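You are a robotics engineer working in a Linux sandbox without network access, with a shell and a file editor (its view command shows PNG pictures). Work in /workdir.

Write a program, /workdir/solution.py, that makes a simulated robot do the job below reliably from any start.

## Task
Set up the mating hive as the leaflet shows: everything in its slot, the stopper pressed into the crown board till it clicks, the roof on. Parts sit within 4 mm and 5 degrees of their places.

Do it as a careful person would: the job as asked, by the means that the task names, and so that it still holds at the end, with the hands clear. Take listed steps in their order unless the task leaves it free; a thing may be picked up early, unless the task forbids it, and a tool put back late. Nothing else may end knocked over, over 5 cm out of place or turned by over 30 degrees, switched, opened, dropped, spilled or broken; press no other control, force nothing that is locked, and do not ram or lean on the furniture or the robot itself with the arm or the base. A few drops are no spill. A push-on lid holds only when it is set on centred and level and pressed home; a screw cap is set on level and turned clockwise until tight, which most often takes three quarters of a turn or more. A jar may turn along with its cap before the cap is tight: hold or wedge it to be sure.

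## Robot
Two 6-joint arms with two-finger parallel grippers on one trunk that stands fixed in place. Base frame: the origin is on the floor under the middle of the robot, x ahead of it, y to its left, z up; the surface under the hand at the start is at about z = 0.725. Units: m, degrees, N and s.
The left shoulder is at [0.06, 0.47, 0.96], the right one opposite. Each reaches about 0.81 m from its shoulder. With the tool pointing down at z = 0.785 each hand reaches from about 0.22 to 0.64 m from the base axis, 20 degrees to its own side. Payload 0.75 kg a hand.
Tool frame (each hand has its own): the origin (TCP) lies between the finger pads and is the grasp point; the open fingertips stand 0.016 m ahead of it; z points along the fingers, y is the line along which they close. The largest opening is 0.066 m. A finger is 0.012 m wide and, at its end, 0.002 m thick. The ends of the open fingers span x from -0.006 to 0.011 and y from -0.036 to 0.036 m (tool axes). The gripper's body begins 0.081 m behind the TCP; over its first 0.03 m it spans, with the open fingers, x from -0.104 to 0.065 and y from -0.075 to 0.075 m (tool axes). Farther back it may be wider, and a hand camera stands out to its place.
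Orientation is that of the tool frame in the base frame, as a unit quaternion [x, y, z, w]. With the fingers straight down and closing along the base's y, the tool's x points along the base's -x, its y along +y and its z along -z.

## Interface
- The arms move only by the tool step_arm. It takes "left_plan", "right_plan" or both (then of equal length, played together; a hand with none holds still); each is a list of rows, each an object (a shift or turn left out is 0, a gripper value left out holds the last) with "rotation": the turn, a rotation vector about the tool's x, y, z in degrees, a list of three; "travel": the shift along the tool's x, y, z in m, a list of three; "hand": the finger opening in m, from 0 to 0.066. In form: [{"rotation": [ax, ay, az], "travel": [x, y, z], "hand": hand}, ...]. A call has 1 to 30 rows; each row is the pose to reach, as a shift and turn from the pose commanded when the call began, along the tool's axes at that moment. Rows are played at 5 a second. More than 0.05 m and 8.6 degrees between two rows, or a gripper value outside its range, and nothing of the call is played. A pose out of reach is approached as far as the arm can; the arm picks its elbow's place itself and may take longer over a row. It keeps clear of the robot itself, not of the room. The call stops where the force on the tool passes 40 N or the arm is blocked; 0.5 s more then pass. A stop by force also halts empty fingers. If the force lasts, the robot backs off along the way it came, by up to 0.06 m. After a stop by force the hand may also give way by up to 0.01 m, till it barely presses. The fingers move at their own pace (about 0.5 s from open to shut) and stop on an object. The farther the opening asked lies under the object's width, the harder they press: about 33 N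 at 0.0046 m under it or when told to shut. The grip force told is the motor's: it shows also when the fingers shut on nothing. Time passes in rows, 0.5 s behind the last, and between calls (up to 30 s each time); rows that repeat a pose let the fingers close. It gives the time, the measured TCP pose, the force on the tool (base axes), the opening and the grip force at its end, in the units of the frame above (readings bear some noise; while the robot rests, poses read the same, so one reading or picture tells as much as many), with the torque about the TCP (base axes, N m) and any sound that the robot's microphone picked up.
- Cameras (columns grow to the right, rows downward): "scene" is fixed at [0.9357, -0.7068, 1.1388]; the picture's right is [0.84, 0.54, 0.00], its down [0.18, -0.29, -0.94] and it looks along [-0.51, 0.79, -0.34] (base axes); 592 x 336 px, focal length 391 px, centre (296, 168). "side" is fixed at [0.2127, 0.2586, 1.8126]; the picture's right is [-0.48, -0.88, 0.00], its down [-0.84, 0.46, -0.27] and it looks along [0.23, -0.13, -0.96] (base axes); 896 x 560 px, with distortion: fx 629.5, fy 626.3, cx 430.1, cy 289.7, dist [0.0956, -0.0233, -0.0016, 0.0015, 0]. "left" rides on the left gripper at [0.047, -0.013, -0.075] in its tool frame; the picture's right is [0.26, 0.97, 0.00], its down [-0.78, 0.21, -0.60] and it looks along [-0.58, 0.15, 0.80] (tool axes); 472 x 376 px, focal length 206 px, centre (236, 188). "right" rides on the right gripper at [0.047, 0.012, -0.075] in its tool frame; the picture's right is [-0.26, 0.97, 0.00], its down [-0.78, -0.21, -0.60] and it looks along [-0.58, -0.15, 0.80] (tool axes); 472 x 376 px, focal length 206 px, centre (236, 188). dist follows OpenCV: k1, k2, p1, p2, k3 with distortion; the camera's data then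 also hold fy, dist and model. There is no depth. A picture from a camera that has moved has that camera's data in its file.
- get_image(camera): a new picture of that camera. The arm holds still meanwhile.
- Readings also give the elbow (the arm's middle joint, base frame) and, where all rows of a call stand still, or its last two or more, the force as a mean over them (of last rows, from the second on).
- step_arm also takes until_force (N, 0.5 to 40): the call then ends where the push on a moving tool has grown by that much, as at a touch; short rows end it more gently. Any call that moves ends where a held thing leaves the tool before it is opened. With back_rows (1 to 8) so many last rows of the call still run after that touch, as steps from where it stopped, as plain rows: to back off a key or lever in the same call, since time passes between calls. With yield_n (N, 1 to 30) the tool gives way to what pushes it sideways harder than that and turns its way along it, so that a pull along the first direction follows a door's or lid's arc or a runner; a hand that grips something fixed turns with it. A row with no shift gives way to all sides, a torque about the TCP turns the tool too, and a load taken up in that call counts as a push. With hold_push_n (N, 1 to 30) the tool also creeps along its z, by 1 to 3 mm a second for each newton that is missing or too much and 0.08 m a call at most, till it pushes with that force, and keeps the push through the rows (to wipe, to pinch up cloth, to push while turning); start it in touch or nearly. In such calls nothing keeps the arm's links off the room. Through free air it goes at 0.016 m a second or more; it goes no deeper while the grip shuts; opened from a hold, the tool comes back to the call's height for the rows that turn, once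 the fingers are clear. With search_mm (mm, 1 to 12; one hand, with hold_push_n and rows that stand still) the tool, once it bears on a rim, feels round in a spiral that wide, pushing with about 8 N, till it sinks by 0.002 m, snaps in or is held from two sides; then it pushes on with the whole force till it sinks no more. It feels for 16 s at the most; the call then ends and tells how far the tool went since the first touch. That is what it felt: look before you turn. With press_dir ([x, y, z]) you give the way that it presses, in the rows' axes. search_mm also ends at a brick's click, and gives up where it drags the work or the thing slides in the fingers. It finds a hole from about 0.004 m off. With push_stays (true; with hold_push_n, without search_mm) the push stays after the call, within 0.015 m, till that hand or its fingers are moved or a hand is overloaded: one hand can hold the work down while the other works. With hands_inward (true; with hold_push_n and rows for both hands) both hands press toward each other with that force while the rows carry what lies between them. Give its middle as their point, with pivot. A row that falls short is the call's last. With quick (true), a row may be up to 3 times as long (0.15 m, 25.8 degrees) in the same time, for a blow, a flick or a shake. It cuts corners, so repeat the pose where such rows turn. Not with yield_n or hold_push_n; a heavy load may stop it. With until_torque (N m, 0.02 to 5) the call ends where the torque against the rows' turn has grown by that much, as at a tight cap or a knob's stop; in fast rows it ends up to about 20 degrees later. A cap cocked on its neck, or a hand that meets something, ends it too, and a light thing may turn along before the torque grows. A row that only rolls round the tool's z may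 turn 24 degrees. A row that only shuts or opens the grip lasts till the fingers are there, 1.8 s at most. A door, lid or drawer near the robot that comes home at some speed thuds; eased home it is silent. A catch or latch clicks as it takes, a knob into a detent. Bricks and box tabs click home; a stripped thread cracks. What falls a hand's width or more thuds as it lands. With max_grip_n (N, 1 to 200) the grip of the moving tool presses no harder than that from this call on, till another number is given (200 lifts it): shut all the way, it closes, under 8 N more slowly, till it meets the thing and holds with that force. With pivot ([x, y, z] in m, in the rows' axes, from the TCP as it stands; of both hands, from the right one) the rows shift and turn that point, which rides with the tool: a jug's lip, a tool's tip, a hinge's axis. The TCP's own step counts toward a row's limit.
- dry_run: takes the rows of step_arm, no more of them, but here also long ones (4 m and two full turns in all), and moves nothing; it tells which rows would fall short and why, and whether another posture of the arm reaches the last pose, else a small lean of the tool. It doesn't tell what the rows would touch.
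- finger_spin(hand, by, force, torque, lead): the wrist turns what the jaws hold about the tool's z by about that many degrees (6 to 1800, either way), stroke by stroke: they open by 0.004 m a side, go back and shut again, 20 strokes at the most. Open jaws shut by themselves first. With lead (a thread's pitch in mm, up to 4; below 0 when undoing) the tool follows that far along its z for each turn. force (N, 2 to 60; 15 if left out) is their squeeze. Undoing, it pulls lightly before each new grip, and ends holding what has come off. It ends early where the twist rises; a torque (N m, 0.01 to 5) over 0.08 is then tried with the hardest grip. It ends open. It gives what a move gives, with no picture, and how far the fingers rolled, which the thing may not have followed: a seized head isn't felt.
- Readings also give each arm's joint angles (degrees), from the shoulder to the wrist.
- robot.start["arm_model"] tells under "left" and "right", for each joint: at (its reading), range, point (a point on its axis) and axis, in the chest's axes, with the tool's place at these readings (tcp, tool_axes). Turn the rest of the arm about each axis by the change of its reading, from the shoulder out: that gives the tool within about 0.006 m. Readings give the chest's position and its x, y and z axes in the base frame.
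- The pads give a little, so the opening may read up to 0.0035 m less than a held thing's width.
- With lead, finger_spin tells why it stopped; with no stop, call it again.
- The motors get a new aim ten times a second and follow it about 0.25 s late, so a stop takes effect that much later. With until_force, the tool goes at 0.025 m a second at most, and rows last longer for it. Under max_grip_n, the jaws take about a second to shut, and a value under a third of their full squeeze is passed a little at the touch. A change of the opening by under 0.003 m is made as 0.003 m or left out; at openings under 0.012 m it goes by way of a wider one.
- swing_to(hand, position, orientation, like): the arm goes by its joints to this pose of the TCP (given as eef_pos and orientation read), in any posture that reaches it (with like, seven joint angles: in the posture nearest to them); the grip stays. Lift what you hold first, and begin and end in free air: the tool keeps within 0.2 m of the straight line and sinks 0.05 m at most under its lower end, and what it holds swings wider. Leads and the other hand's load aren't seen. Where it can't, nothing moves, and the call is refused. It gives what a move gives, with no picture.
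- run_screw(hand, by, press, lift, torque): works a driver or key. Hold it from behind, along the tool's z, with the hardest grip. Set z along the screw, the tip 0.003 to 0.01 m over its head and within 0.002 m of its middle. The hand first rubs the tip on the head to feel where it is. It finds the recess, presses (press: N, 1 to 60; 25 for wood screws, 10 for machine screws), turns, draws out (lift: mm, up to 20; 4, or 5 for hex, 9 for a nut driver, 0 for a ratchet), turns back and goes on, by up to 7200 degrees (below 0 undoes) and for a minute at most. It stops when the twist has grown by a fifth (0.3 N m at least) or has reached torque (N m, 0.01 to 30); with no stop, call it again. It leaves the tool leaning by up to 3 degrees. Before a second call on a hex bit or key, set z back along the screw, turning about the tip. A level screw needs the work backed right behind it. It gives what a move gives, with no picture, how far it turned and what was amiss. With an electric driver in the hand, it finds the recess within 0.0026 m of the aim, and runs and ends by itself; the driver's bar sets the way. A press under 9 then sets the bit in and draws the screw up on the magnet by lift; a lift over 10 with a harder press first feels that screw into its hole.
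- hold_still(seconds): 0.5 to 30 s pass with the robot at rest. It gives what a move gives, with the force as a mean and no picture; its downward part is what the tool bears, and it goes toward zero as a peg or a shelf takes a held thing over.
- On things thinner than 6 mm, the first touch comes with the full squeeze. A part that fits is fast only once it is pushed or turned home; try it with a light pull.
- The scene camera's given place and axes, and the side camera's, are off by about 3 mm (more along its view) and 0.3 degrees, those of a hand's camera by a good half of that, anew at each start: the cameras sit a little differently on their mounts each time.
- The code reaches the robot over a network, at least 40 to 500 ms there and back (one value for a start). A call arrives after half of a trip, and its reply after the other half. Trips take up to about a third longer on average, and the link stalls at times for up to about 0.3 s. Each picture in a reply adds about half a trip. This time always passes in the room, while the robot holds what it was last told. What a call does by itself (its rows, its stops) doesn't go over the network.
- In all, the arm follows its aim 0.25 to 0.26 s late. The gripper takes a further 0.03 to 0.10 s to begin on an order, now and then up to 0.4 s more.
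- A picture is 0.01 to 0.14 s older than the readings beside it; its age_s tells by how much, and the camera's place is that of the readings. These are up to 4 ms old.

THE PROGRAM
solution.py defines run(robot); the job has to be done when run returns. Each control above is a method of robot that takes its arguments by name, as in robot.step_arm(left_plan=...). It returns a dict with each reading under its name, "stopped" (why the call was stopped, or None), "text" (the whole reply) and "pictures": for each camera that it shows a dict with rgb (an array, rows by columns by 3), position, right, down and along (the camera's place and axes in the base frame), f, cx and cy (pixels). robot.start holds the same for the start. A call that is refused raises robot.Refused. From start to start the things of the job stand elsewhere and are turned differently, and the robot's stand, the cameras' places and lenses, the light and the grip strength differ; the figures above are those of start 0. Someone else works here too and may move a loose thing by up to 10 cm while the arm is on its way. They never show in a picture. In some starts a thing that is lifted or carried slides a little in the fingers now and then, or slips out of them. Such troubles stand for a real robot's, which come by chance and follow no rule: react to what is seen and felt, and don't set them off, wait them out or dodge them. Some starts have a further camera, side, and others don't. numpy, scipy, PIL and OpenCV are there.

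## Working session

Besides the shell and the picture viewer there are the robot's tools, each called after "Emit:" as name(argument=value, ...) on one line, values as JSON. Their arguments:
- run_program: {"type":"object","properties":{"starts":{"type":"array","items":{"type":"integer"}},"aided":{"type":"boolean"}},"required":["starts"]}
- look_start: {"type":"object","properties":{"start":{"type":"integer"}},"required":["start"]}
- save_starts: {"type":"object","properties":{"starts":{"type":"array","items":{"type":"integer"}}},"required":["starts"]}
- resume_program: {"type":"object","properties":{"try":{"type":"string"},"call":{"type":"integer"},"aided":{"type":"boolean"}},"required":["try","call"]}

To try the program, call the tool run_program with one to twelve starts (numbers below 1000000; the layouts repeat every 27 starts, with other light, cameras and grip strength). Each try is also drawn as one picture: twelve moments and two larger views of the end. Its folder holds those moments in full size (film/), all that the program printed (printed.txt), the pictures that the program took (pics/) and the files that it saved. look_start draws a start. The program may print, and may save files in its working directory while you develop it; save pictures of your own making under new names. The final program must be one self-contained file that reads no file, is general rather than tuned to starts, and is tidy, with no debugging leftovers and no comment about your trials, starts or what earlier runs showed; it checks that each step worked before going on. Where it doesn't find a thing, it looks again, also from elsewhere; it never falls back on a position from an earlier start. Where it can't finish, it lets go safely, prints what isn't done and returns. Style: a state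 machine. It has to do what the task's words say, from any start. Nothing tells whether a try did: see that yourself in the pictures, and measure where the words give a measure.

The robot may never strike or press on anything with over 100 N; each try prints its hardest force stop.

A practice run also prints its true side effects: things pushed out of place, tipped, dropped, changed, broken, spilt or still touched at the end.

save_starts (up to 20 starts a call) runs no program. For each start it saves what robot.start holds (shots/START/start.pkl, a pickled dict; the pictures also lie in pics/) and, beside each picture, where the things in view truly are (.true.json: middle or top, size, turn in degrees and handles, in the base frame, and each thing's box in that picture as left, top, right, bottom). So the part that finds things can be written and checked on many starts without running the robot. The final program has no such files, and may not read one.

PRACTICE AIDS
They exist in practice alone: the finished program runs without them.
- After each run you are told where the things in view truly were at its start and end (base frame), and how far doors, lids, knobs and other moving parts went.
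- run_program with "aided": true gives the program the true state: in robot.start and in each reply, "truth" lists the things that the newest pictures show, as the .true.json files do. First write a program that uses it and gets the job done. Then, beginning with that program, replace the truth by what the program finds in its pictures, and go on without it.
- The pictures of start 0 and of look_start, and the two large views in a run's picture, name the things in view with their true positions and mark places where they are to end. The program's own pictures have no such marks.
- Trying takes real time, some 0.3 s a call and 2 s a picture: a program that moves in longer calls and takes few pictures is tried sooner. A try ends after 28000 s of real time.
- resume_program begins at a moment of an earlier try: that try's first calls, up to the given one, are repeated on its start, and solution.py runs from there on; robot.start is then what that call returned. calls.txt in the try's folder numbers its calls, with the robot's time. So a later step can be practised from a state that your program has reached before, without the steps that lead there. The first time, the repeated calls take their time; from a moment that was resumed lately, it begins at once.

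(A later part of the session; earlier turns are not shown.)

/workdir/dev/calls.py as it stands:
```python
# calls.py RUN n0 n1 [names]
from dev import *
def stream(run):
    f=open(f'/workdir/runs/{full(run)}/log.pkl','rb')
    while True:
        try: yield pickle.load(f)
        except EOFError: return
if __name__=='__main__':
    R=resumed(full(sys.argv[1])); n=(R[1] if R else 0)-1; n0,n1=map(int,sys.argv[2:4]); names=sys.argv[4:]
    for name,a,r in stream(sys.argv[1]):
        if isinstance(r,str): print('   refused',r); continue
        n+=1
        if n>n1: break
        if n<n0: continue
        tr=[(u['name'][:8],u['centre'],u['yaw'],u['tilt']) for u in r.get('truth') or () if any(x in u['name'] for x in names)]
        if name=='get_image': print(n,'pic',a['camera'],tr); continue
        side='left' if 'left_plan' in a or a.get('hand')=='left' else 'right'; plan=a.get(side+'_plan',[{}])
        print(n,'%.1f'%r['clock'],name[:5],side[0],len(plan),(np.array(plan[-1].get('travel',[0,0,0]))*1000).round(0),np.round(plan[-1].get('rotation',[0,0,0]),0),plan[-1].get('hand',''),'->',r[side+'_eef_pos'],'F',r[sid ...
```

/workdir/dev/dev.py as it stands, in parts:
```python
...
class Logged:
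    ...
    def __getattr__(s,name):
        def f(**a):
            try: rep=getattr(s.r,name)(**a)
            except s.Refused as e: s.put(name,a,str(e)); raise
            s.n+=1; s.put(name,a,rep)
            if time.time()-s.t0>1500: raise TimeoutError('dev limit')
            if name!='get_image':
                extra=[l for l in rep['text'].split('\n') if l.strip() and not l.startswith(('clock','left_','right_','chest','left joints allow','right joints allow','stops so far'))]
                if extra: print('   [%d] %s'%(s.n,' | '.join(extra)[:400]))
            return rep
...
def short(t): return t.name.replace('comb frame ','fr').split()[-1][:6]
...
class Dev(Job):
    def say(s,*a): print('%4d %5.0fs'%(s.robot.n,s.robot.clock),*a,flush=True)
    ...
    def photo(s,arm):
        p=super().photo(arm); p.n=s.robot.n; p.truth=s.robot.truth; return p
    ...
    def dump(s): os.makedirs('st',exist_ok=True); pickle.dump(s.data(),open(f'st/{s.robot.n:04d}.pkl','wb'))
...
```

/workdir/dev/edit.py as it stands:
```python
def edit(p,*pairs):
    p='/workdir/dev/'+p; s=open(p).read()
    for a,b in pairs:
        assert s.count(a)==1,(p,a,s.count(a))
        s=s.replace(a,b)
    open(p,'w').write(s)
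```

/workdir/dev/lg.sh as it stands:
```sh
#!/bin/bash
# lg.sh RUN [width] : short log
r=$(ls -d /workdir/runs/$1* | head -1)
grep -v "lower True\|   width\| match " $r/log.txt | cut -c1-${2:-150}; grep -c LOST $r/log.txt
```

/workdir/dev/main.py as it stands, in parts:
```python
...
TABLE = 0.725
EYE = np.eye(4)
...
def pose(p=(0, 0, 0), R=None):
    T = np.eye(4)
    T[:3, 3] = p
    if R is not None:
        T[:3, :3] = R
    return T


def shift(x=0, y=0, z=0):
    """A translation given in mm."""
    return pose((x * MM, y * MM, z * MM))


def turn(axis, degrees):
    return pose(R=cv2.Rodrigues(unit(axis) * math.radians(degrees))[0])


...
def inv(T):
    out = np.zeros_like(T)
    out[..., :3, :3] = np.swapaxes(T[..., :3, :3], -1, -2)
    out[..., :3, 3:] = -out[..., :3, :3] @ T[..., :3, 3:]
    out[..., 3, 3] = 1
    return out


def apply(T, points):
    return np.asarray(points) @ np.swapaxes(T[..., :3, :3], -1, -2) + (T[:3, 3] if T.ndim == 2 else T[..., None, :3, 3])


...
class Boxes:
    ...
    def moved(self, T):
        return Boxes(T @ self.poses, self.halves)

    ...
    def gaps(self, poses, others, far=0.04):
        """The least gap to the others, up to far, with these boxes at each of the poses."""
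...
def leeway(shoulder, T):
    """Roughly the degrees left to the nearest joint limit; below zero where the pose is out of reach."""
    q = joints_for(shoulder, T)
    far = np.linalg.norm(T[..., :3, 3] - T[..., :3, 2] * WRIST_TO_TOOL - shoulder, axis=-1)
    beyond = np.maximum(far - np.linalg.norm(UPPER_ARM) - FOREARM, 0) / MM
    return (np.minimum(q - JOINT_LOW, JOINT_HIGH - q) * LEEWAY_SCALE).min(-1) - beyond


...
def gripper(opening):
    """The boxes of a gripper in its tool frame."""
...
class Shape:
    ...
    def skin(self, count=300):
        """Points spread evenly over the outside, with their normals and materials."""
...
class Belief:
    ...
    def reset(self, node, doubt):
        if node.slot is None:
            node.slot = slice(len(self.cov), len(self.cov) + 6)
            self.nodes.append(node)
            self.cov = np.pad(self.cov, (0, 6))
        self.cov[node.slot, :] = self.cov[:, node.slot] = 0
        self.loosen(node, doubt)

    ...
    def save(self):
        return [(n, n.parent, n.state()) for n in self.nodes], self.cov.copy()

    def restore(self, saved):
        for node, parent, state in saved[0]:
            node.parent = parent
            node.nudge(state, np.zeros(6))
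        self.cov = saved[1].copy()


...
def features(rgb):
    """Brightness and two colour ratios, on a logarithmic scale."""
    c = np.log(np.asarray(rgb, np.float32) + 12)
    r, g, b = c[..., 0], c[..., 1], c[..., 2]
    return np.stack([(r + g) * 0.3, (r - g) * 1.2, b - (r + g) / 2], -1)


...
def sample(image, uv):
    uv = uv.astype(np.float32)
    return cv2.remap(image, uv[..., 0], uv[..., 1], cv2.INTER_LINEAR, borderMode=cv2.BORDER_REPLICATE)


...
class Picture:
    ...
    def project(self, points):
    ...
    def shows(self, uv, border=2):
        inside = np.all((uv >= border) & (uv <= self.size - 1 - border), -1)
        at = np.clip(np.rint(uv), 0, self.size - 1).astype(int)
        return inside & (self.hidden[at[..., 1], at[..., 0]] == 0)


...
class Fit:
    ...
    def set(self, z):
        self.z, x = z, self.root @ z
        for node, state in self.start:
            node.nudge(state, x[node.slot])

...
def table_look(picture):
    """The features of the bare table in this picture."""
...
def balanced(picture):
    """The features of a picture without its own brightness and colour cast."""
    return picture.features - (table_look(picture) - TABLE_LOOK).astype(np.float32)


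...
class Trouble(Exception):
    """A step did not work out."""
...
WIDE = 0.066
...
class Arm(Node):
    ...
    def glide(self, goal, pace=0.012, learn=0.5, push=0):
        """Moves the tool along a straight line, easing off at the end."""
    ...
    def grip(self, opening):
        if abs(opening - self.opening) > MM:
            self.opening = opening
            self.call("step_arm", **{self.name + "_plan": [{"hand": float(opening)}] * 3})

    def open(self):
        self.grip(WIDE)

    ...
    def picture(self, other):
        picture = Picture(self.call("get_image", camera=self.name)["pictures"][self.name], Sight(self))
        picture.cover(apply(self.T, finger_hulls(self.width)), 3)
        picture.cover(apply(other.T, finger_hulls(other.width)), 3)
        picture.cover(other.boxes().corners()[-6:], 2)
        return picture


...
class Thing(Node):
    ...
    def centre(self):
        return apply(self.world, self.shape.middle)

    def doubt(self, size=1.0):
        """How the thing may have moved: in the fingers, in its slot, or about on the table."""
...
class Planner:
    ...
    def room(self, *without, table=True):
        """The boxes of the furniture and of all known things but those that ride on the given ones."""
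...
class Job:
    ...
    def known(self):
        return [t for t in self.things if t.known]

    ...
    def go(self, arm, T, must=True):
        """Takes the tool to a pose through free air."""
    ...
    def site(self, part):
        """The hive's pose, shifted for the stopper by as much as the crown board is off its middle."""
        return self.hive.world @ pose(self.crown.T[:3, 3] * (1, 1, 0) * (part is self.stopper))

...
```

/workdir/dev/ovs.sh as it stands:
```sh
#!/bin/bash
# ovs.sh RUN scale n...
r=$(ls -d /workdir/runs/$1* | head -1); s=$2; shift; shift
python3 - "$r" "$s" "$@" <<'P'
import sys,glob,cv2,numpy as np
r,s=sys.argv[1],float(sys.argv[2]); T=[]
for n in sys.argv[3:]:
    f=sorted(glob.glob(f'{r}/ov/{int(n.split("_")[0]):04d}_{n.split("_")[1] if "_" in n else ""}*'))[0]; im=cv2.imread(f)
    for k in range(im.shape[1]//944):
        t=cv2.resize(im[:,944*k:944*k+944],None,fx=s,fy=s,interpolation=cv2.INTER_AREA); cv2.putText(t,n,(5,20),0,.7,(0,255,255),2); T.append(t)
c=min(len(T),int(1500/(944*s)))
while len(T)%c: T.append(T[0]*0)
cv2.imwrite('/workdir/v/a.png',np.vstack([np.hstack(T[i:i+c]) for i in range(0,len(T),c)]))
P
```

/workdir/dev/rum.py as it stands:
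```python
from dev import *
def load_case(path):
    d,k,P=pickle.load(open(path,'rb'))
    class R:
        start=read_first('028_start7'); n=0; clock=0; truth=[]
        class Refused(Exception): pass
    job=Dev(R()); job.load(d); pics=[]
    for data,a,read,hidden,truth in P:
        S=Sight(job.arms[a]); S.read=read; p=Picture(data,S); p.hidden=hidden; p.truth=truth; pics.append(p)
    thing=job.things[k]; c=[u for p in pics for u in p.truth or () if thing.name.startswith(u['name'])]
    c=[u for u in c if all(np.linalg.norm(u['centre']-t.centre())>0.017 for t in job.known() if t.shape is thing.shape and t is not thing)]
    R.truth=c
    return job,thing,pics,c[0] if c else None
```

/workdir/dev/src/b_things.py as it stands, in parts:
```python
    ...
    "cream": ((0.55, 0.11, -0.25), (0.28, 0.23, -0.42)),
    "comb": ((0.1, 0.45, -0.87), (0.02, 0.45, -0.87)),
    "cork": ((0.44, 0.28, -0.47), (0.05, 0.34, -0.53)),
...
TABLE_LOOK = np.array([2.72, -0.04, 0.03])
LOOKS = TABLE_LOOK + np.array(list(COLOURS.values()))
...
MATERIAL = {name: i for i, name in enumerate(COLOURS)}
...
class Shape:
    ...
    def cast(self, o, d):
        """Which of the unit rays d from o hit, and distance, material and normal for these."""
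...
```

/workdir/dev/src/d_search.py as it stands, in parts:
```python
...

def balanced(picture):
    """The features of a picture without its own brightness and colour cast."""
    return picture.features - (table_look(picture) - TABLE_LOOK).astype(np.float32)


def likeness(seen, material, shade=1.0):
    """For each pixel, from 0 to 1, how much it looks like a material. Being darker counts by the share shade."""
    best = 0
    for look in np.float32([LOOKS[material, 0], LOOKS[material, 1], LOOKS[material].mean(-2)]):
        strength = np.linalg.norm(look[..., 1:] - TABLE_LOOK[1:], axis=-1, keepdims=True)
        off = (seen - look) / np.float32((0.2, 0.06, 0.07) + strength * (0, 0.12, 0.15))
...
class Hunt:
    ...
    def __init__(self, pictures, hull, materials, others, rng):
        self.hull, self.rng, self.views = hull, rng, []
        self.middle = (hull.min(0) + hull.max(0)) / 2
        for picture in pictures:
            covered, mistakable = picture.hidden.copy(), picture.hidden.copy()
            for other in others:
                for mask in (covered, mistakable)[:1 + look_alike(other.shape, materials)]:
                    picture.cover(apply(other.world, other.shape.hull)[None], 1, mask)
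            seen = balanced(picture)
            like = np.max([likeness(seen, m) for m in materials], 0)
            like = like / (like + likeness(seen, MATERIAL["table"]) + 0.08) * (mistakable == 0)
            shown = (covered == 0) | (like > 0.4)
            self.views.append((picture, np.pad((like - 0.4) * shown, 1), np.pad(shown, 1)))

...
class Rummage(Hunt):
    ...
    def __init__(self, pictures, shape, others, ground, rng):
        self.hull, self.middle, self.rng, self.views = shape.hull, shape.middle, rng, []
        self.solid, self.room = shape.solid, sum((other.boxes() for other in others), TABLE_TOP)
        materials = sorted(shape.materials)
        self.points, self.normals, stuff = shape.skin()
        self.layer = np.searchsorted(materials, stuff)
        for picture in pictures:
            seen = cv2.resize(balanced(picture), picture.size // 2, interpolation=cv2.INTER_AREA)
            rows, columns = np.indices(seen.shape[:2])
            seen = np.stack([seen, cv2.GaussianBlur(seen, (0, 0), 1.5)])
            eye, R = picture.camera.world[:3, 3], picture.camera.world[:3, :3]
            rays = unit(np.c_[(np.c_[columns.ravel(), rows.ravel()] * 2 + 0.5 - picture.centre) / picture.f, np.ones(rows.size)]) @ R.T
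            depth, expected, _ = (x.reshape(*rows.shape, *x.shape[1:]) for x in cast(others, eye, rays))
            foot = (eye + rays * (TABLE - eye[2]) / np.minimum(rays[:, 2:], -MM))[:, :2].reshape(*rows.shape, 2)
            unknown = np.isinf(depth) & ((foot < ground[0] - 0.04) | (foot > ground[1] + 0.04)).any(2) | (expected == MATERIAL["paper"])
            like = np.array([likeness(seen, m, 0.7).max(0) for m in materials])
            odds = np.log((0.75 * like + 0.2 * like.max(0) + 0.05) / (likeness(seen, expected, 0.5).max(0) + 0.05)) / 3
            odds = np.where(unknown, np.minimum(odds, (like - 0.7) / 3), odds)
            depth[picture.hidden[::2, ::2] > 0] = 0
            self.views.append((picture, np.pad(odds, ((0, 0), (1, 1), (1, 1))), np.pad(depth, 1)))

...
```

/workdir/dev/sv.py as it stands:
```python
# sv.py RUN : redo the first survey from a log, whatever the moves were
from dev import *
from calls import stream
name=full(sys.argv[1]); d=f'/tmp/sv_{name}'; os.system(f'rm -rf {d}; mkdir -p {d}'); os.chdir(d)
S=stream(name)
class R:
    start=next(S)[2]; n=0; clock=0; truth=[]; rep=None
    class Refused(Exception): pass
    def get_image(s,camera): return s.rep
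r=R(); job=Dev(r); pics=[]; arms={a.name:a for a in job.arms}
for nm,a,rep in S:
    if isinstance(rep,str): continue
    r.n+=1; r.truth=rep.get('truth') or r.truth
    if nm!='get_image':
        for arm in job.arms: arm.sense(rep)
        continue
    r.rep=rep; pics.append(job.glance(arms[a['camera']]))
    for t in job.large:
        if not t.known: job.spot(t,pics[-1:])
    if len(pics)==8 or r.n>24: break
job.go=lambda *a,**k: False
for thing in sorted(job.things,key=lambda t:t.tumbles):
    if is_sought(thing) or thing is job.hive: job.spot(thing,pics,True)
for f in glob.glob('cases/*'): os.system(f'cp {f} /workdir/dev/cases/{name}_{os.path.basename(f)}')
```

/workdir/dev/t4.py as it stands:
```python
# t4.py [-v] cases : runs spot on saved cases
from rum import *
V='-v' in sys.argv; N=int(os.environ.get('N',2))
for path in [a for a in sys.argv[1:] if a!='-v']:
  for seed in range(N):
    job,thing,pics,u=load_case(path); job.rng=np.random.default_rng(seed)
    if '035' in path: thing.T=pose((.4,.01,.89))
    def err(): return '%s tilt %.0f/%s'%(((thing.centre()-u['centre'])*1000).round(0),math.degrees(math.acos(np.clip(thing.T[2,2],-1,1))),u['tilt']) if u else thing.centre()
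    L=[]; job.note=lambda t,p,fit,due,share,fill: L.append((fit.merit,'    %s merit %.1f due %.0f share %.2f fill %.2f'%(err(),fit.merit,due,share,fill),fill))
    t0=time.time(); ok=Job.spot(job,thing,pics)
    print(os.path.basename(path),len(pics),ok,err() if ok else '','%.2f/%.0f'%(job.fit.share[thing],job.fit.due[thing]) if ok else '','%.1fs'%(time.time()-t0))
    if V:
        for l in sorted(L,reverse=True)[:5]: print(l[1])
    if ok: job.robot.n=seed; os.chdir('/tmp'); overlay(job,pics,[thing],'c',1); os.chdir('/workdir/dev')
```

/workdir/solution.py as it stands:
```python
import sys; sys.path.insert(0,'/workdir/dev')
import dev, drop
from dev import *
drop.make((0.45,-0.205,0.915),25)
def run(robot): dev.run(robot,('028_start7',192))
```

View /workdir/v/a.png

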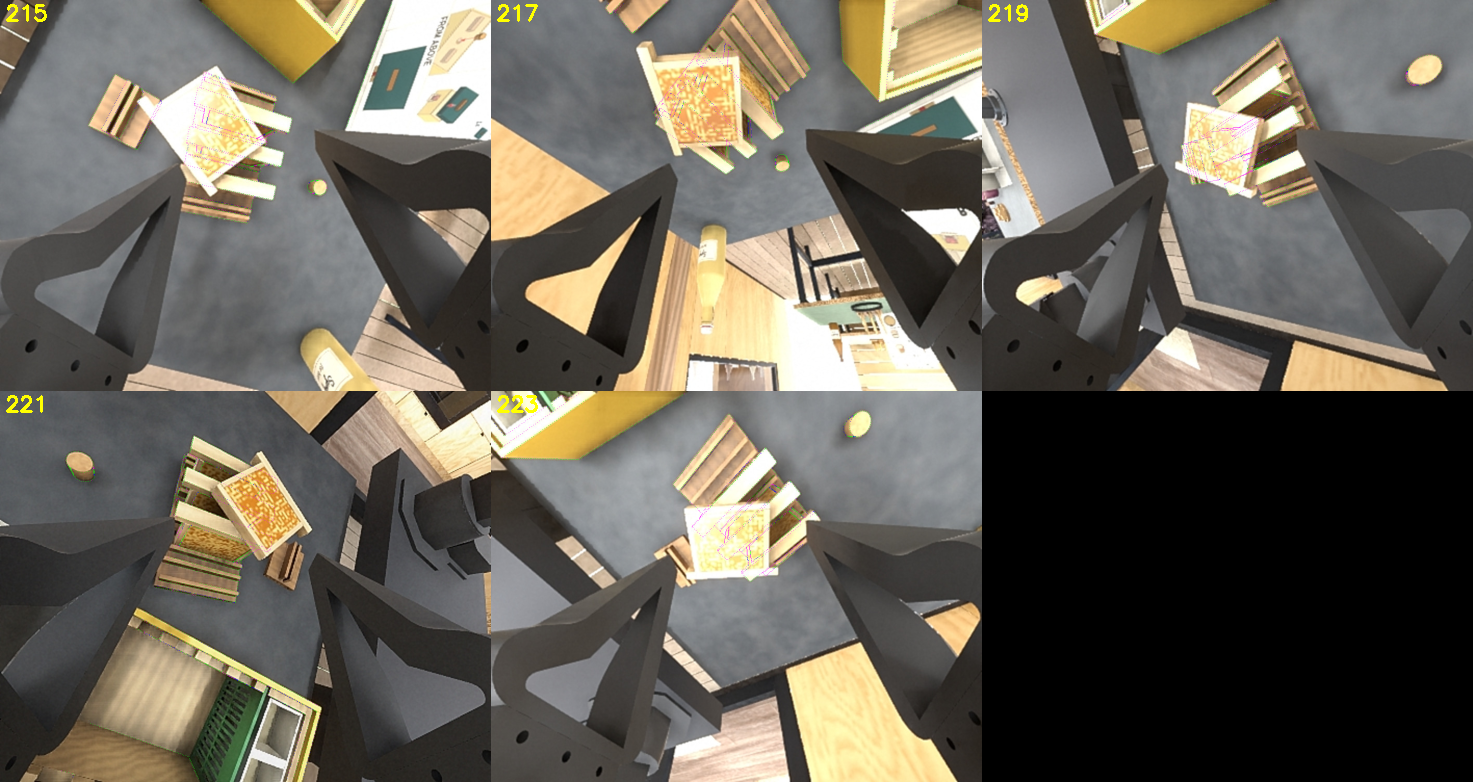

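```bash
cd /workdir/dev; cat > t5.py <<'E'
from rum import *
job,thing,pics,u=load_case('cases/040_0223_fr1.pkl')
T=pose(u['centre'])@rz(157)@ry(90)@pose(-FRAME.middle)
best=None
for a in range(0,360,90):
  for t in (ry(90),rx(90)@rz(90)):
    thing.T=pose(u['centre'])@rz(157+a)@t@pose(-FRAME.middle); B=job.belief.save(); job.belief.reset(thing,thing.doubt(4))
    f=Fit(job.belief,pics,[thing],job.known()+[thing],tries=1,reach=12)
    if best is None or f.merit>best[0]: best=(f.merit,f.share[thing],thing.T)
    job.belief.restore(B)
print(best[:2]); T=best[2]; pickle.dump(T,open('/tmp/T040.pkl','wb'))
P,Nn,S=FRAME.skin(2000)
for p in pics:
    W=apply(T,P); up=(Nn@T[2,:3])>.9; uv=p.project(W)
    out=[]
    for m in ('comb','cream'):
        k=up&(S==MATERIAL[m])&p.shows(uv); c=sample(p.soft,uv[k][None])[0]; out+=[m,np.median(c,0).round(),np.median(sample(balanced(p),uv[k][None])[0],0)-TABLE_LOOK]
    print(table_look(p),*out)
E
python3 t5.py
```

```text
(np.float64(84.42569337052684), np.float64(0.5498586995723626))
[ 2.92 -0.02  0.02] comb [254. 252. 194.] [ 0.43  0.03 -0.27] cream [254. 254. 248.] [ 0.44  0.02 -0.04]
[ 2.9  -0.02  0.03] comb [250. 200. 121.] [ 0.37  0.27 -0.59] cream [254. 245. 196.] [ 0.44  0.06 -0.25]
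[ 2.92 -0.02  0.03] comb [252. 242. 179.] [ 0.41  0.06 -0.33] cream [254. 254. 239.] [ 0.43  0.03 -0.07]
[ 2.74 -0.03  0.03] comb [228. 176.  85.] [ 0.47  0.33 -0.83] cream [243. 226. 179.] [ 0.56  0.11 -0.28]
[ 2.98 -0.02  0.02] comb [254. 253. 195.] [ 0.37  0.03 -0.27] cream [255. 255. 245.] [ 0.38  0.02 -0.06]
```

```bash
cd /workdir/dev; python3 - <<'E'
from edit import edit
edit('src/b_things.py',('"comb": ((0.1, 0.45, -0.87),','"comb": ((0.45, 0.36, -0.85),'))
edit('src/d_search.py',
('''def balanced(picture):
    """The features of a picture without its own brightness and colour cast."""
    return picture.features - (table_look(picture) - TABLE_LOOK).astype(np.float32)


def likeness(seen, material, shade=1.0):
    """For each pixel, from 0 to 1, how much it looks like a material. Being darker counts by the share shade."""
    best = 0
    for look in np.float32([LOOKS[material, 0], LOOKS[material, 1], LOOKS[material].mean(-2)]):
        strength''','''def palette(picture):
    """Four looks of each material in this picture's light, from dull to bright, where its colours may burn out."""
    up, side = np.moveaxis(LOOKS + table_look(picture) - TABLE_LOOK, 1, 0)
    bright, red, blue = np.moveaxis([side, (side + up) / 2, up, up + (0.12, 0, 0)], 2, 0)
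    logs = np.stack([bright + red / 4, bright - red / 4, bright + 0.6 * blue], -1) / 0.6
    return features(np.minimum(np.exp(logs) - 12, 255))


def likeness(seen, looks, shade=1.0):
    """For each pixel, from 0 to 1, how much it is like one of the looks. Being darker counts by the share shade."""
    best = 0
    for look in looks:
        strength'''),
('''            seen = balanced(picture)
            like = np.max([likeness(seen, m) for m in materials], 0)
            like = like / (like + likeness(seen, MATERIAL["table"]) + 0.08) * (mistakable == 0)
''','''            looks = palette(picture)[:3]
            like = likeness(picture.features, looks[:, list(materials)].reshape(-1, 3))
            like = like / (like + likeness(picture.features, looks[:1, MATERIAL["table"]]) + 0.08) * (mistakable == 0)
'''),
('''            seen = cv2.resize(balanced(picture), picture.size // 2, interpolation=cv2.INTER_AREA)
''','''            seen, looks = cv2.resize(picture.features, picture.size // 2, interpolation=cv2.INTER_AREA), palette(picture)
'''),
('likeness(seen, m, 0.7)','likeness(seen, looks[:, m], 0.7)'),
('likeness(seen, expected, 0.5)','likeness(seen, looks[:, expected], 0.5)'))
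E
./build.sh; N=2 python3 t4.py cases/040* & N=2 python3 t4.py cases/035*27* cases/034*; wait
```

```text
035_start7_0275_fr2.pkl 2 False   6.2s
035_start7_0275_fr2.pkl 2 True [ 3. -1.  2.] tilt 61/61 0.56/587 6.4s
035_start7_0277_fr2.pkl 3 True [ 3.  2. -1.] tilt 60/61 0.57/817 8.3s
035_start7_0277_fr2.pkl 3 True [ 3.  2. -1.] tilt 60/61 0.58/812 8.4s
035_start7_0279_fr2.pkl 4 True [ 0. -3.  2.] tilt 61/61 0.50/815 7.4s
035_start7_0279_fr2.pkl 4 True [ 3. -3.  1.] tilt 59/61 0.50/820 9.0s
034_start7_0497_stoppe.pkl 2 True [-0. -3.  0.] tilt 84/84 0.71/73 6.8s
034_start7_0497_stoppe.pkl 2 True [-0. -3. -0.] tilt 84/84 0.72/72 6.2s
040_0217_fr1.pkl 2 False   6.4s
040_0217_fr1.pkl 2 False   7.2s
040_0219_fr1.pkl 3 True [-2.  0.  1.] tilt 90/90 0.62/893 9.6s
040_0219_fr1.pkl 3 True [-0. -1.  1.] tilt 90/90 0.62/892 9.2s
040_0221_fr1.pkl 4 True [-0. -1.  1.] tilt 90/90 0.63/892 9.6s
040_0221_fr1.pkl 4 True [-0. -1.  1.] tilt 90/90 0.63/904 10.1s
040_0223_fr1.pkl 5 True [-1. -1.  2.] tilt 90/90 0.59/897 10.0s
040_0223_fr1.pkl 5 True [-1. -1.  2.] tilt 91/90 0.58/897 10.2s
```

```bash
cd /workdir/dev; mkdir -p /tmp/old; cp /tmp/hs_02[67]*.txt /tmp/old/; (ls ../runs | grep "^02[67]" | xargs -P1 -I{} sh -c 'python3 sv.py {} > /tmp/hs_{}.txt 2>&1' > /dev/null 2>&1 &) ; sleep 1
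```

```text
(no output)
```

Emit:
resume_program(try="028_start7", call=192, aided=true)

```text
start 7: the program ran to its end; ended at 544 s after 97 calls; force stops 0; side effects: none; picture: runs/041_start7/film.png
truly, at the start (base frame, m): mating hive middle [0.401, 0.02, 0.784], turned 174.0 degrees; fondant feeder middle [0.278, -0.131, 0.773], turned -116.0 degrees; comb frame middle [0.441, -0.148, 0.781], turned -76.0 degrees; comb frame middle [0.451, -0.191, 0.781], turned -76.0 degrees; comb frame middle [0.462, -0.234, 0.781], turned -76.0 degrees; comb frame middle [0.473, -0.276, 0.781], turned -76.0 degrees; queen excluder middle [0.482, -0.315, 0.786], turned -76.0 degrees; entrance slide middle [0.392, -0.393, 0.73], turned 13.0 degrees; crown board middle [0.502, 0.337, 0.736], turned -86.0 degrees; hive roof middle [0.336, 0.306, 0.758], turned -90.0 degrees; stopper middle [0.632, -0.207, 0.736], turned -119.0 degrees; frame holder middle [0.461, -0.229, 0.738], turned -76.0 degrees; slide holder middle [0.31, -0.25, 0.741], turned 0.0 degrees; leaflet middle [0.712, 0.114, 0.858], turned -83.0 degrees
truly, at the end (base frame, m): mating hive middle [0.401, 0.02, 0.784], turned 174.0 degrees; fondant feeder middle [0.321, 0.018, 0.785], turned -6.0 degrees; comb frame middle [0.415, 0.008, 0.793], turned -6.0 degrees; comb frame middle [0.452, -0.191, 0.781], turned -76.0 degrees; comb frame middle [0.462, -0.234, 0.781], turned -76.0 degrees; comb frame middle [0.473, -0.276, 0.781], turned -76.0 degrees; queen excluder middle [0.354, 0.015, 0.786], turned -6.0 degrees; entrance slide middle [0.448, 0.083, 0.765], turned 174.0 degrees; crown board middle [0.502, 0.337, 0.736], turned -86.0 degrees; hive roof middle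 [0.336, 0.306, 0.758], turned -90.0 degrees; stopper middle [0.632, -0.207, 0.736], turned -119.0 degrees; frame holder middle [0.461, -0.229, 0.738], turned -76.0 degrees; leaflet middle [0.712, 0.114, 0.858], turned -83.0 degrees; slide holder middle [0.31, -0.25, 0.741], turned 0.0 degrees
Trouble: dropped x1 |  289   544s END placed ['slide', 'exclud', 'feeder', 'fr1'] real 110s
```

```bash
cd /workdir/dev; ./lg.sh 041
```

```text
 192     0s ALL hive[-2.  1. -0.] y+0 t0/0 roof[-1. -0. -0.] y+1 t0/0 holder[-0. -0.  0.] y+0 t0/0 board[-2. -1.  0.] y+1 t0/0 feeder[-2.  1.  0.] y+0
Taking the comb frame 1
 192     0s take right comb frame 1 tilt 11 q [  43.   31.   91.   -7.   49. -147.] w 18.0
 212   411s DROPPED [([0.452, -0.191, 0.781], -76.0, 0), ([0.462, -0.234, 0.781], -76.0, 0), ([0.473, -0.276, 0.781], -76.0, 0)]
Trouble: dropped
 217   421s spot comb frame 1 2 True 0.71/197 [ 0.34 -0.12  0.74] 4.3s fr1[-1. -3.  3.] y-1 t89/89
Taking the comb frame 1
 217   421s take right comb frame 1 tilt 8 q [ 47.  32. 106. -12.  43.  94.] w 9.0
Passing it to the other hand
 236   468s take left comb frame 1 tilt 55 q [-41.  10.  84. -52.  62.  -9.] w 18.0
 289   544s END placed ['slide', 'exclud', 'feeder', 'fr1'] real 110s
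0
```

```bash
cd /workdir/dev; cat >> drop.py <<'E'
def storm(seed,names,places=(0,.5,1,1),stop=False):
    """Drops each named part once, somewhere on its way."""
    rng=np.random.default_rng(seed); B=dev.Dev
    class X(B):
        done=set(); origin={}
        def pick(s):
            s.origin.setdefault(s.part,s.part.centre()); return super().pick()
        def choose(s):
            if stop and all(p.placed for p in s.parts if short(p) in names): return None
            return super().choose()
        def seat(s):
            arm,part=s.arm,s.part
            if part in s.done or short(part) not in names: return super().seat()
            s.done.add(part); G=s.site(part)@part.stops[0]@s.goal; room=s.planner.room(part)
            for _ in range(40):
                f=rng.choice(places); at=s.origin[part]*(1-f)+f*apply(G,part.shape.middle)+rng.normal(size=3)*.025
                R=turn(rng.normal(size=3),rng.uniform(10,40))@pose(R=(G if f>.7 else part.world)[:3,:3]); at[2]=TABLE; R[:3,3]=at-apply(R,part.shape.middle)
                while (part.shape.solid.moved(R)+gripper(WIDE).moved(R@inv(part.T))).gaps(EYE,room)[0]<.035 and R[2,3]<1.2: R[2,3]+=.005
                R[2,3]+=rng.uniform(0,.03)
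                if leeway(arm.shoulder,R@inv(part.T))>5 and s.go(arm,R@inv(part.T),must=False): break
            arm.grip(WIDE); s.photo(arm); arm.glide(arm.T@shift(z=-40)); arm.grip(0); part.T=inv(arm.T)@R; s.photo(arm)
            s.say('DROPPED',part.name,f,at,[(u['centre'],u['yaw'],u['tilt']) for u in s.robot.truth if part.name.startswith(u['name']) and all(np.linalg.norm(u['centre']-t.centre())>.017 for t in s.parts if t.shape is part.shape and t is not part)])
            raise Trouble('dropped')
    dev.Dev=X
E
cat > st.sh <<'E'
#!/bin/bash
# st.sh 'storm args' [RUN CALL]
if [ -n "$2" ]; then R="('$(basename /workdir/runs/$2*)',$3)"; else R=None; fi
echo "import sys; sys.path.insert(0,'/workdir/dev')
import dev, drop
drop.storm($1)
def run(robot): dev.run(robot,$R)" > /workdir/solution.py
E
chmod +x st.sh; sed -i 's/s.t0>1500/s.t0>3000/' dev.py; ./st.sh "1,'feeder fr1 fr2 fr3 fr4 board stoppe roof'" 028_start7 134
```

```text
(no output)
```

Emit:
resume_program(try="028_start7", call=134, aided=true)

```text
start 7: the program ran to its end; ended at 622 s after 95 calls; force stops 0; side effects: none; picture: runs/042_start7/film.png
truly, at the start (base frame, m): mating hive middle [0.401, 0.02, 0.784], turned 174.0 degrees; fondant feeder middle [0.278, -0.131, 0.773], turned -116.0 degrees; comb frame middle [0.441, -0.148, 0.781], turned -76.0 degrees; comb frame middle [0.451, -0.191, 0.781], turned -76.0 degrees; comb frame middle [0.462, -0.234, 0.781], turned -76.0 degrees; comb frame middle [0.473, -0.276, 0.781], turned -76.0 degrees; queen excluder middle [0.482, -0.315, 0.786], turned -76.0 degrees; entrance slide middle [0.392, -0.393, 0.73], turned 13.0 degrees; crown board middle [0.502, 0.337, 0.736], turned -86.0 degrees; hive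 roof middle [0.336, 0.306, 0.758], turned -90.0 degrees; stopper middle [0.632, -0.207, 0.736], turned -119.0 degrees; frame holder middle [0.461, -0.229, 0.738], turned -76.0 degrees; slide holder middle [0.31, -0.25, 0.741], turned 0.0 degrees; leaflet middle [0.712, 0.114, 0.858], turned -83.0 degrees
truly, at the end (base frame, m): mating hive middle [0.403, 0.021, 0.784], turned 174.0 degrees; fondant feeder middle [0.268, -0.127, 0.749], turned 45.0 degrees; comb frame middle [0.441, -0.148, 0.781], turned -76.0 degrees; comb frame middle [0.451, -0.191, 0.781], turned -76.0 degrees; comb frame middle [0.462, -0.234, 0.781], turned -76.0 degrees; comb frame middle [0.473, -0.276, 0.781], turned -76.0 degrees; queen excluder middle [0.356, 0.015, 0.786], turned -6.0 degrees; entrance slide middle [0.45, 0.083, 0.765], turned 174.0 degrees; crown board middle [0.502, 0.337, 0.736], turned -86.0 degrees; hive roof middle [0.336, 0.306, 0.758], turned -90.0 degrees; stopper middle [0.632, -0.207, 0.736], turned -119.0 degrees; slide holder middle [0.31, -0.25, 0.741], turned 0.0 degrees; frame holder middle [0.461, -0.229, 0.738], turned -76.0 degrees
Trouble: dropped x1; Trouble: no way to take the fondant feeder x15; Not done: fondant feeder, comb frame 1, comb frame 2, comb frame 3, co x1 |  229   622s END placed ['slide', 'exclud'] real 244s
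```

```bash
cd /workdir/dev; ./lg.sh 042 | grep -v "^Taking" | head -70
```

```text
 134     0s ALL hive[-2. -0. -0.] y-0 t0/0 roof[-1. -0. -0.] y+1 t0/0 holder[-1. -1.  0.] y+0 t0/0 board[-2. -1.  0.] y+1 t0/0 feeder[-1. -0.  0.] y-0
 134     0s take right fondant feeder tilt 0 q [ 57.  24. 106.   0.  50.  -6.] w 8.0
 154   321s DROPPED fondant feeder 0.5 [ 0.32 -0.05  0.72] [([0.268, -0.127, 0.749], 45.0, 90)]
Trouble: dropped
 160   336s spot fondant feeder 2 True 0.90/149 [ 0.27 -0.13  0.75] 5.4s feeder[-2. -1.  2.] y+78 t90/90
Trouble: no way to take the fondant feeder
 165   360s spot fondant feeder 2 True 0.89/231 [ 0.26 -0.13  0.75] 5.4s feeder[-5. -1.  2.] y+15 t90/90
Trouble: no way to take the fondant feeder
 169   377s spot fondant feeder 2 True 0.86/239 [ 0.26 -0.13  0.75] 5.0s feeder[-5.  0.  3.] y-68 t90/90
Trouble: no way to take the fondant feeder
 173   395s spot fondant feeder 2 True 0.85/250 [ 0.27 -0.13  0.75] 5.7s feeder[-3.  0.  2.] y-59 t90/90
Trouble: no way to take the fondant feeder
 177   412s spot fondant feeder 2 True 0.89/243 [ 0.26 -0.13  0.75] 4.6s feeder[-4. -2.  2.] y-13 t91/90
Trouble: no way to take the fondant feeder
 181   428s spot fondant feeder 2 True 0.83/238 [ 0.27 -0.13  0.75] 5.5s feeder[-3. -1.  3.] y-55 t91/90
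Trouble: no way to take the fondant feeder
 185   445s spot fondant feeder 2 True 0.85/276 [ 0.26 -0.13  0.75] 4.7s feeder[-4. -1.  2.] y-16 t91/90
Trouble: no way to take the fondant feeder
 189   459s spot fondant feeder 2 True 0.86/245 [ 0.26 -0.13  0.75] 5.1s feeder[-4. -1.  3.] y+53 t90/90
Trouble: no way to take the fondant feeder
 193   476s spot fondant feeder 2 True 0.88/246 [ 0.26 -0.13  0.75] 5.7s feeder[-5. -2.  3.] y-24 t90/90
Trouble: no way to take the fondant feeder
 198   496s spot fondant feeder 2 True 0.89/219 [ 0.27 -0.13  0.75] 5.3s feeder[-3. -3.  1.] y+25 t90/90
Trouble: no way to take the fondant feeder
 203   515s spot fondant feeder 2 True 0.88/258 [ 0.27 -0.13  0.75] 5.5s feeder[-3. -3.  3.] y-27 t92/90
Trouble: no way to take the fondant feeder
 207   530s spot fondant feeder 2 True 0.83/238 [ 0.26 -0.13  0.75] 4.6s feeder[-4. -1.  2.] y+51 t90/90
Trouble: no way to take the fondant feeder
 211   543s spot fondant feeder 2 True 0.89/235 [ 0.26 -0.13  0.75] 5.1s feeder[-4. -4.  3.] y-41 t89/90
Trouble: no way to take the fondant feeder
 216   563s spot fondant feeder 2 True 0.91/236 [ 0.26 -0.13  0.75] 4.9s feeder[-5. -3.  1.] y+10 t89/90
Trouble: no way to take the fondant feeder
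 222   588s spot fondant feeder 2 True 0.83/231 [ 0.26 -0.13  0.75] 4.8s feeder[-4. -2.  1.] y+61 t90/90
Trouble: no way to take the fondant feeder
 228   611s spot fondant feeder 2 True 0.91/217 [ 0.26 -0.13  0.75] 5.9s feeder[-4. -3.  1.] y+29 t90/90
Not done: fondant feeder, comb frame 1, comb frame 2, comb frame 3, comb frame 4, crown board, stopper, hive roof
 229   622s END placed ['slide', 'exclud'] real 244s
0
```

```bash
cd /workdir/dev; ./ovs.sh 042 0.75 160_s 165_s;  for r in $(ls ../runs | grep "^02[67]"); do echo "$r $(grep 'spot entrance' /tmp/hs_$r.txt | head -1 | cut -c33-140) $(grep -c 'False' /tmp/hs_$r.txt)"; done | head -0; pgrep -f sv.py
```

```text
9277
9572
9573
```

View /workdir/v/a.png

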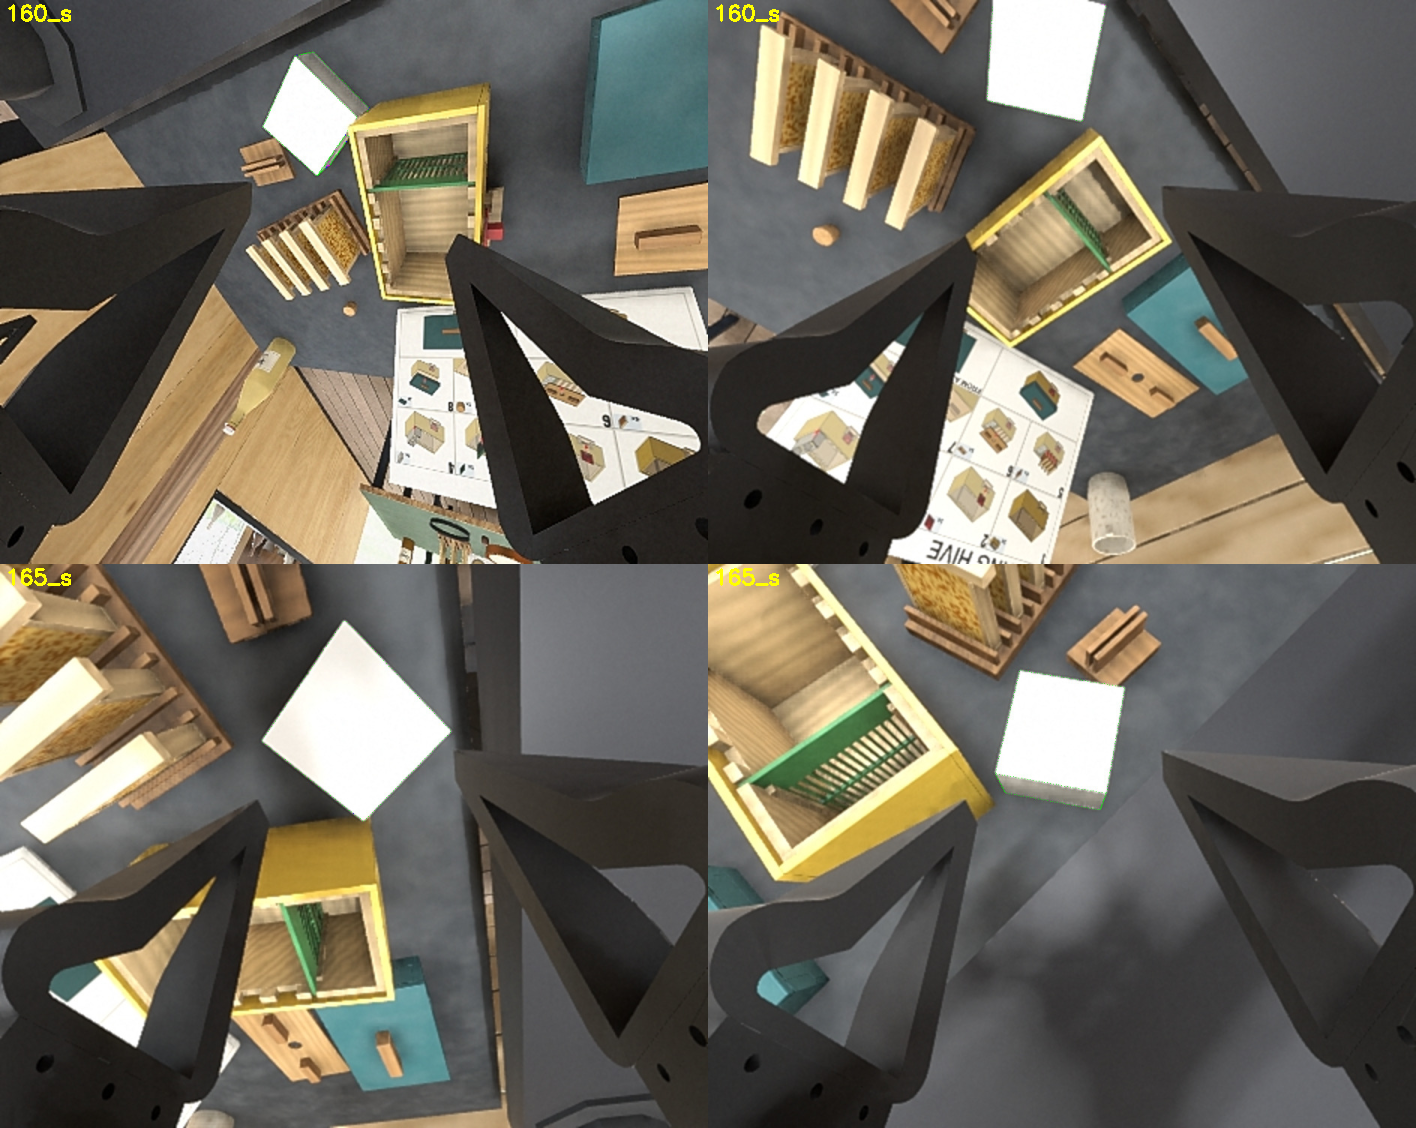

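```bash
cd /workdir/dev; ls; wc -l src/*.py; ls ../runs 2>/dev/null | tail -5; ls /workdir; for f in /tmp/hs_02[67]_start*.txt; do echo $f $(grep -c False $f) $(grep -c False /tmp/old/$(basename $f)); done; pgrep -af python
```

```text
__pycache__
build.sh
c1.pkl
c1.py
c2.py
cal.py
cal2.py
calls.py
cases
common.py
dev.py
drop.py
dt.sh
e1.pkl
e1.py
e2.py
e3.py
edit.py
ex.py
f1.py
hs.py
j1.pkl
j1.py
j2.pkl
j2.py
j3.py
j4.py
j5.pkl
j5.py
j6.py
jc.py
kin.py
lg.sh
lint.py
m1.py
m2.py
m3.py
m4.py
main.py
meas.py
meas2.py
ovs.sh
p1.py
p2.py
p3.py
p4.py
pr.sh
r1.py
r2.py
rematch.py
rum.py
s1.py
s2.py
s3.py
s4.pkl
s4.py
s5.py
s6.py
show.py
src
st.sh
stub.sh
sv.py
t1.py
t2.py
t3.py
t4.py
t5.py
vis.py
w1.py
world.py
x1.py
x2.py
x3.py
x4.py
x5.py
zz.py
   256 src/a_geometry.py
   176 src/b_things.py
   321 src/c_vision.py
   190 src/d_search.py
   207 src/e_arm.py
   173 src/f_parts.py
   415 src/g_plan.py
   587 src/h_job.py
  2325 total
038_start54
039_start7
040_start7
041_start7
042_start7
dev
pics
runs
shots
solution.py
start0
v
/tmp/hs_026_start27.txt 0 0
/tmp/hs_026_start28.txt 0 0
/tmp/hs_026_start29.txt 2 2
/tmp/hs_026_start30.txt 0 0
/tmp/hs_026_start31.txt 0 0
/tmp/hs_026_start32.txt 0 1
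/tmp/hs_026_start33.txt 1 1
/tmp/hs_026_start34.txt 0 0
/tmp/hs_026_start35.txt 2 3
/tmp/hs_026_start36.txt 1 0
/tmp/hs_026_start37.txt 0 0
/tmp/hs_026_start38.txt 0 0
/tmp/hs_027_start39.txt 0 0
/tmp/hs_027_start40.txt 1 1
/tmp/hs_027_start41.txt 2 1
/tmp/hs_027_start42.txt 0 0
/tmp/hs_027_start43.txt 0 0
/tmp/hs_027_start44.txt 1 1
/tmp/hs_027_start45.txt 0 0
/tmp/hs_027_start46.txt 0 0
9277 xargs -P1 -I{} sh -c python3 sv.py {} > /tmp/hs_{}.txt 2>&1
9647 sh -c python3 sv.py 027_start42 > /tmp/hs_027_start42.txt 2>&1
```

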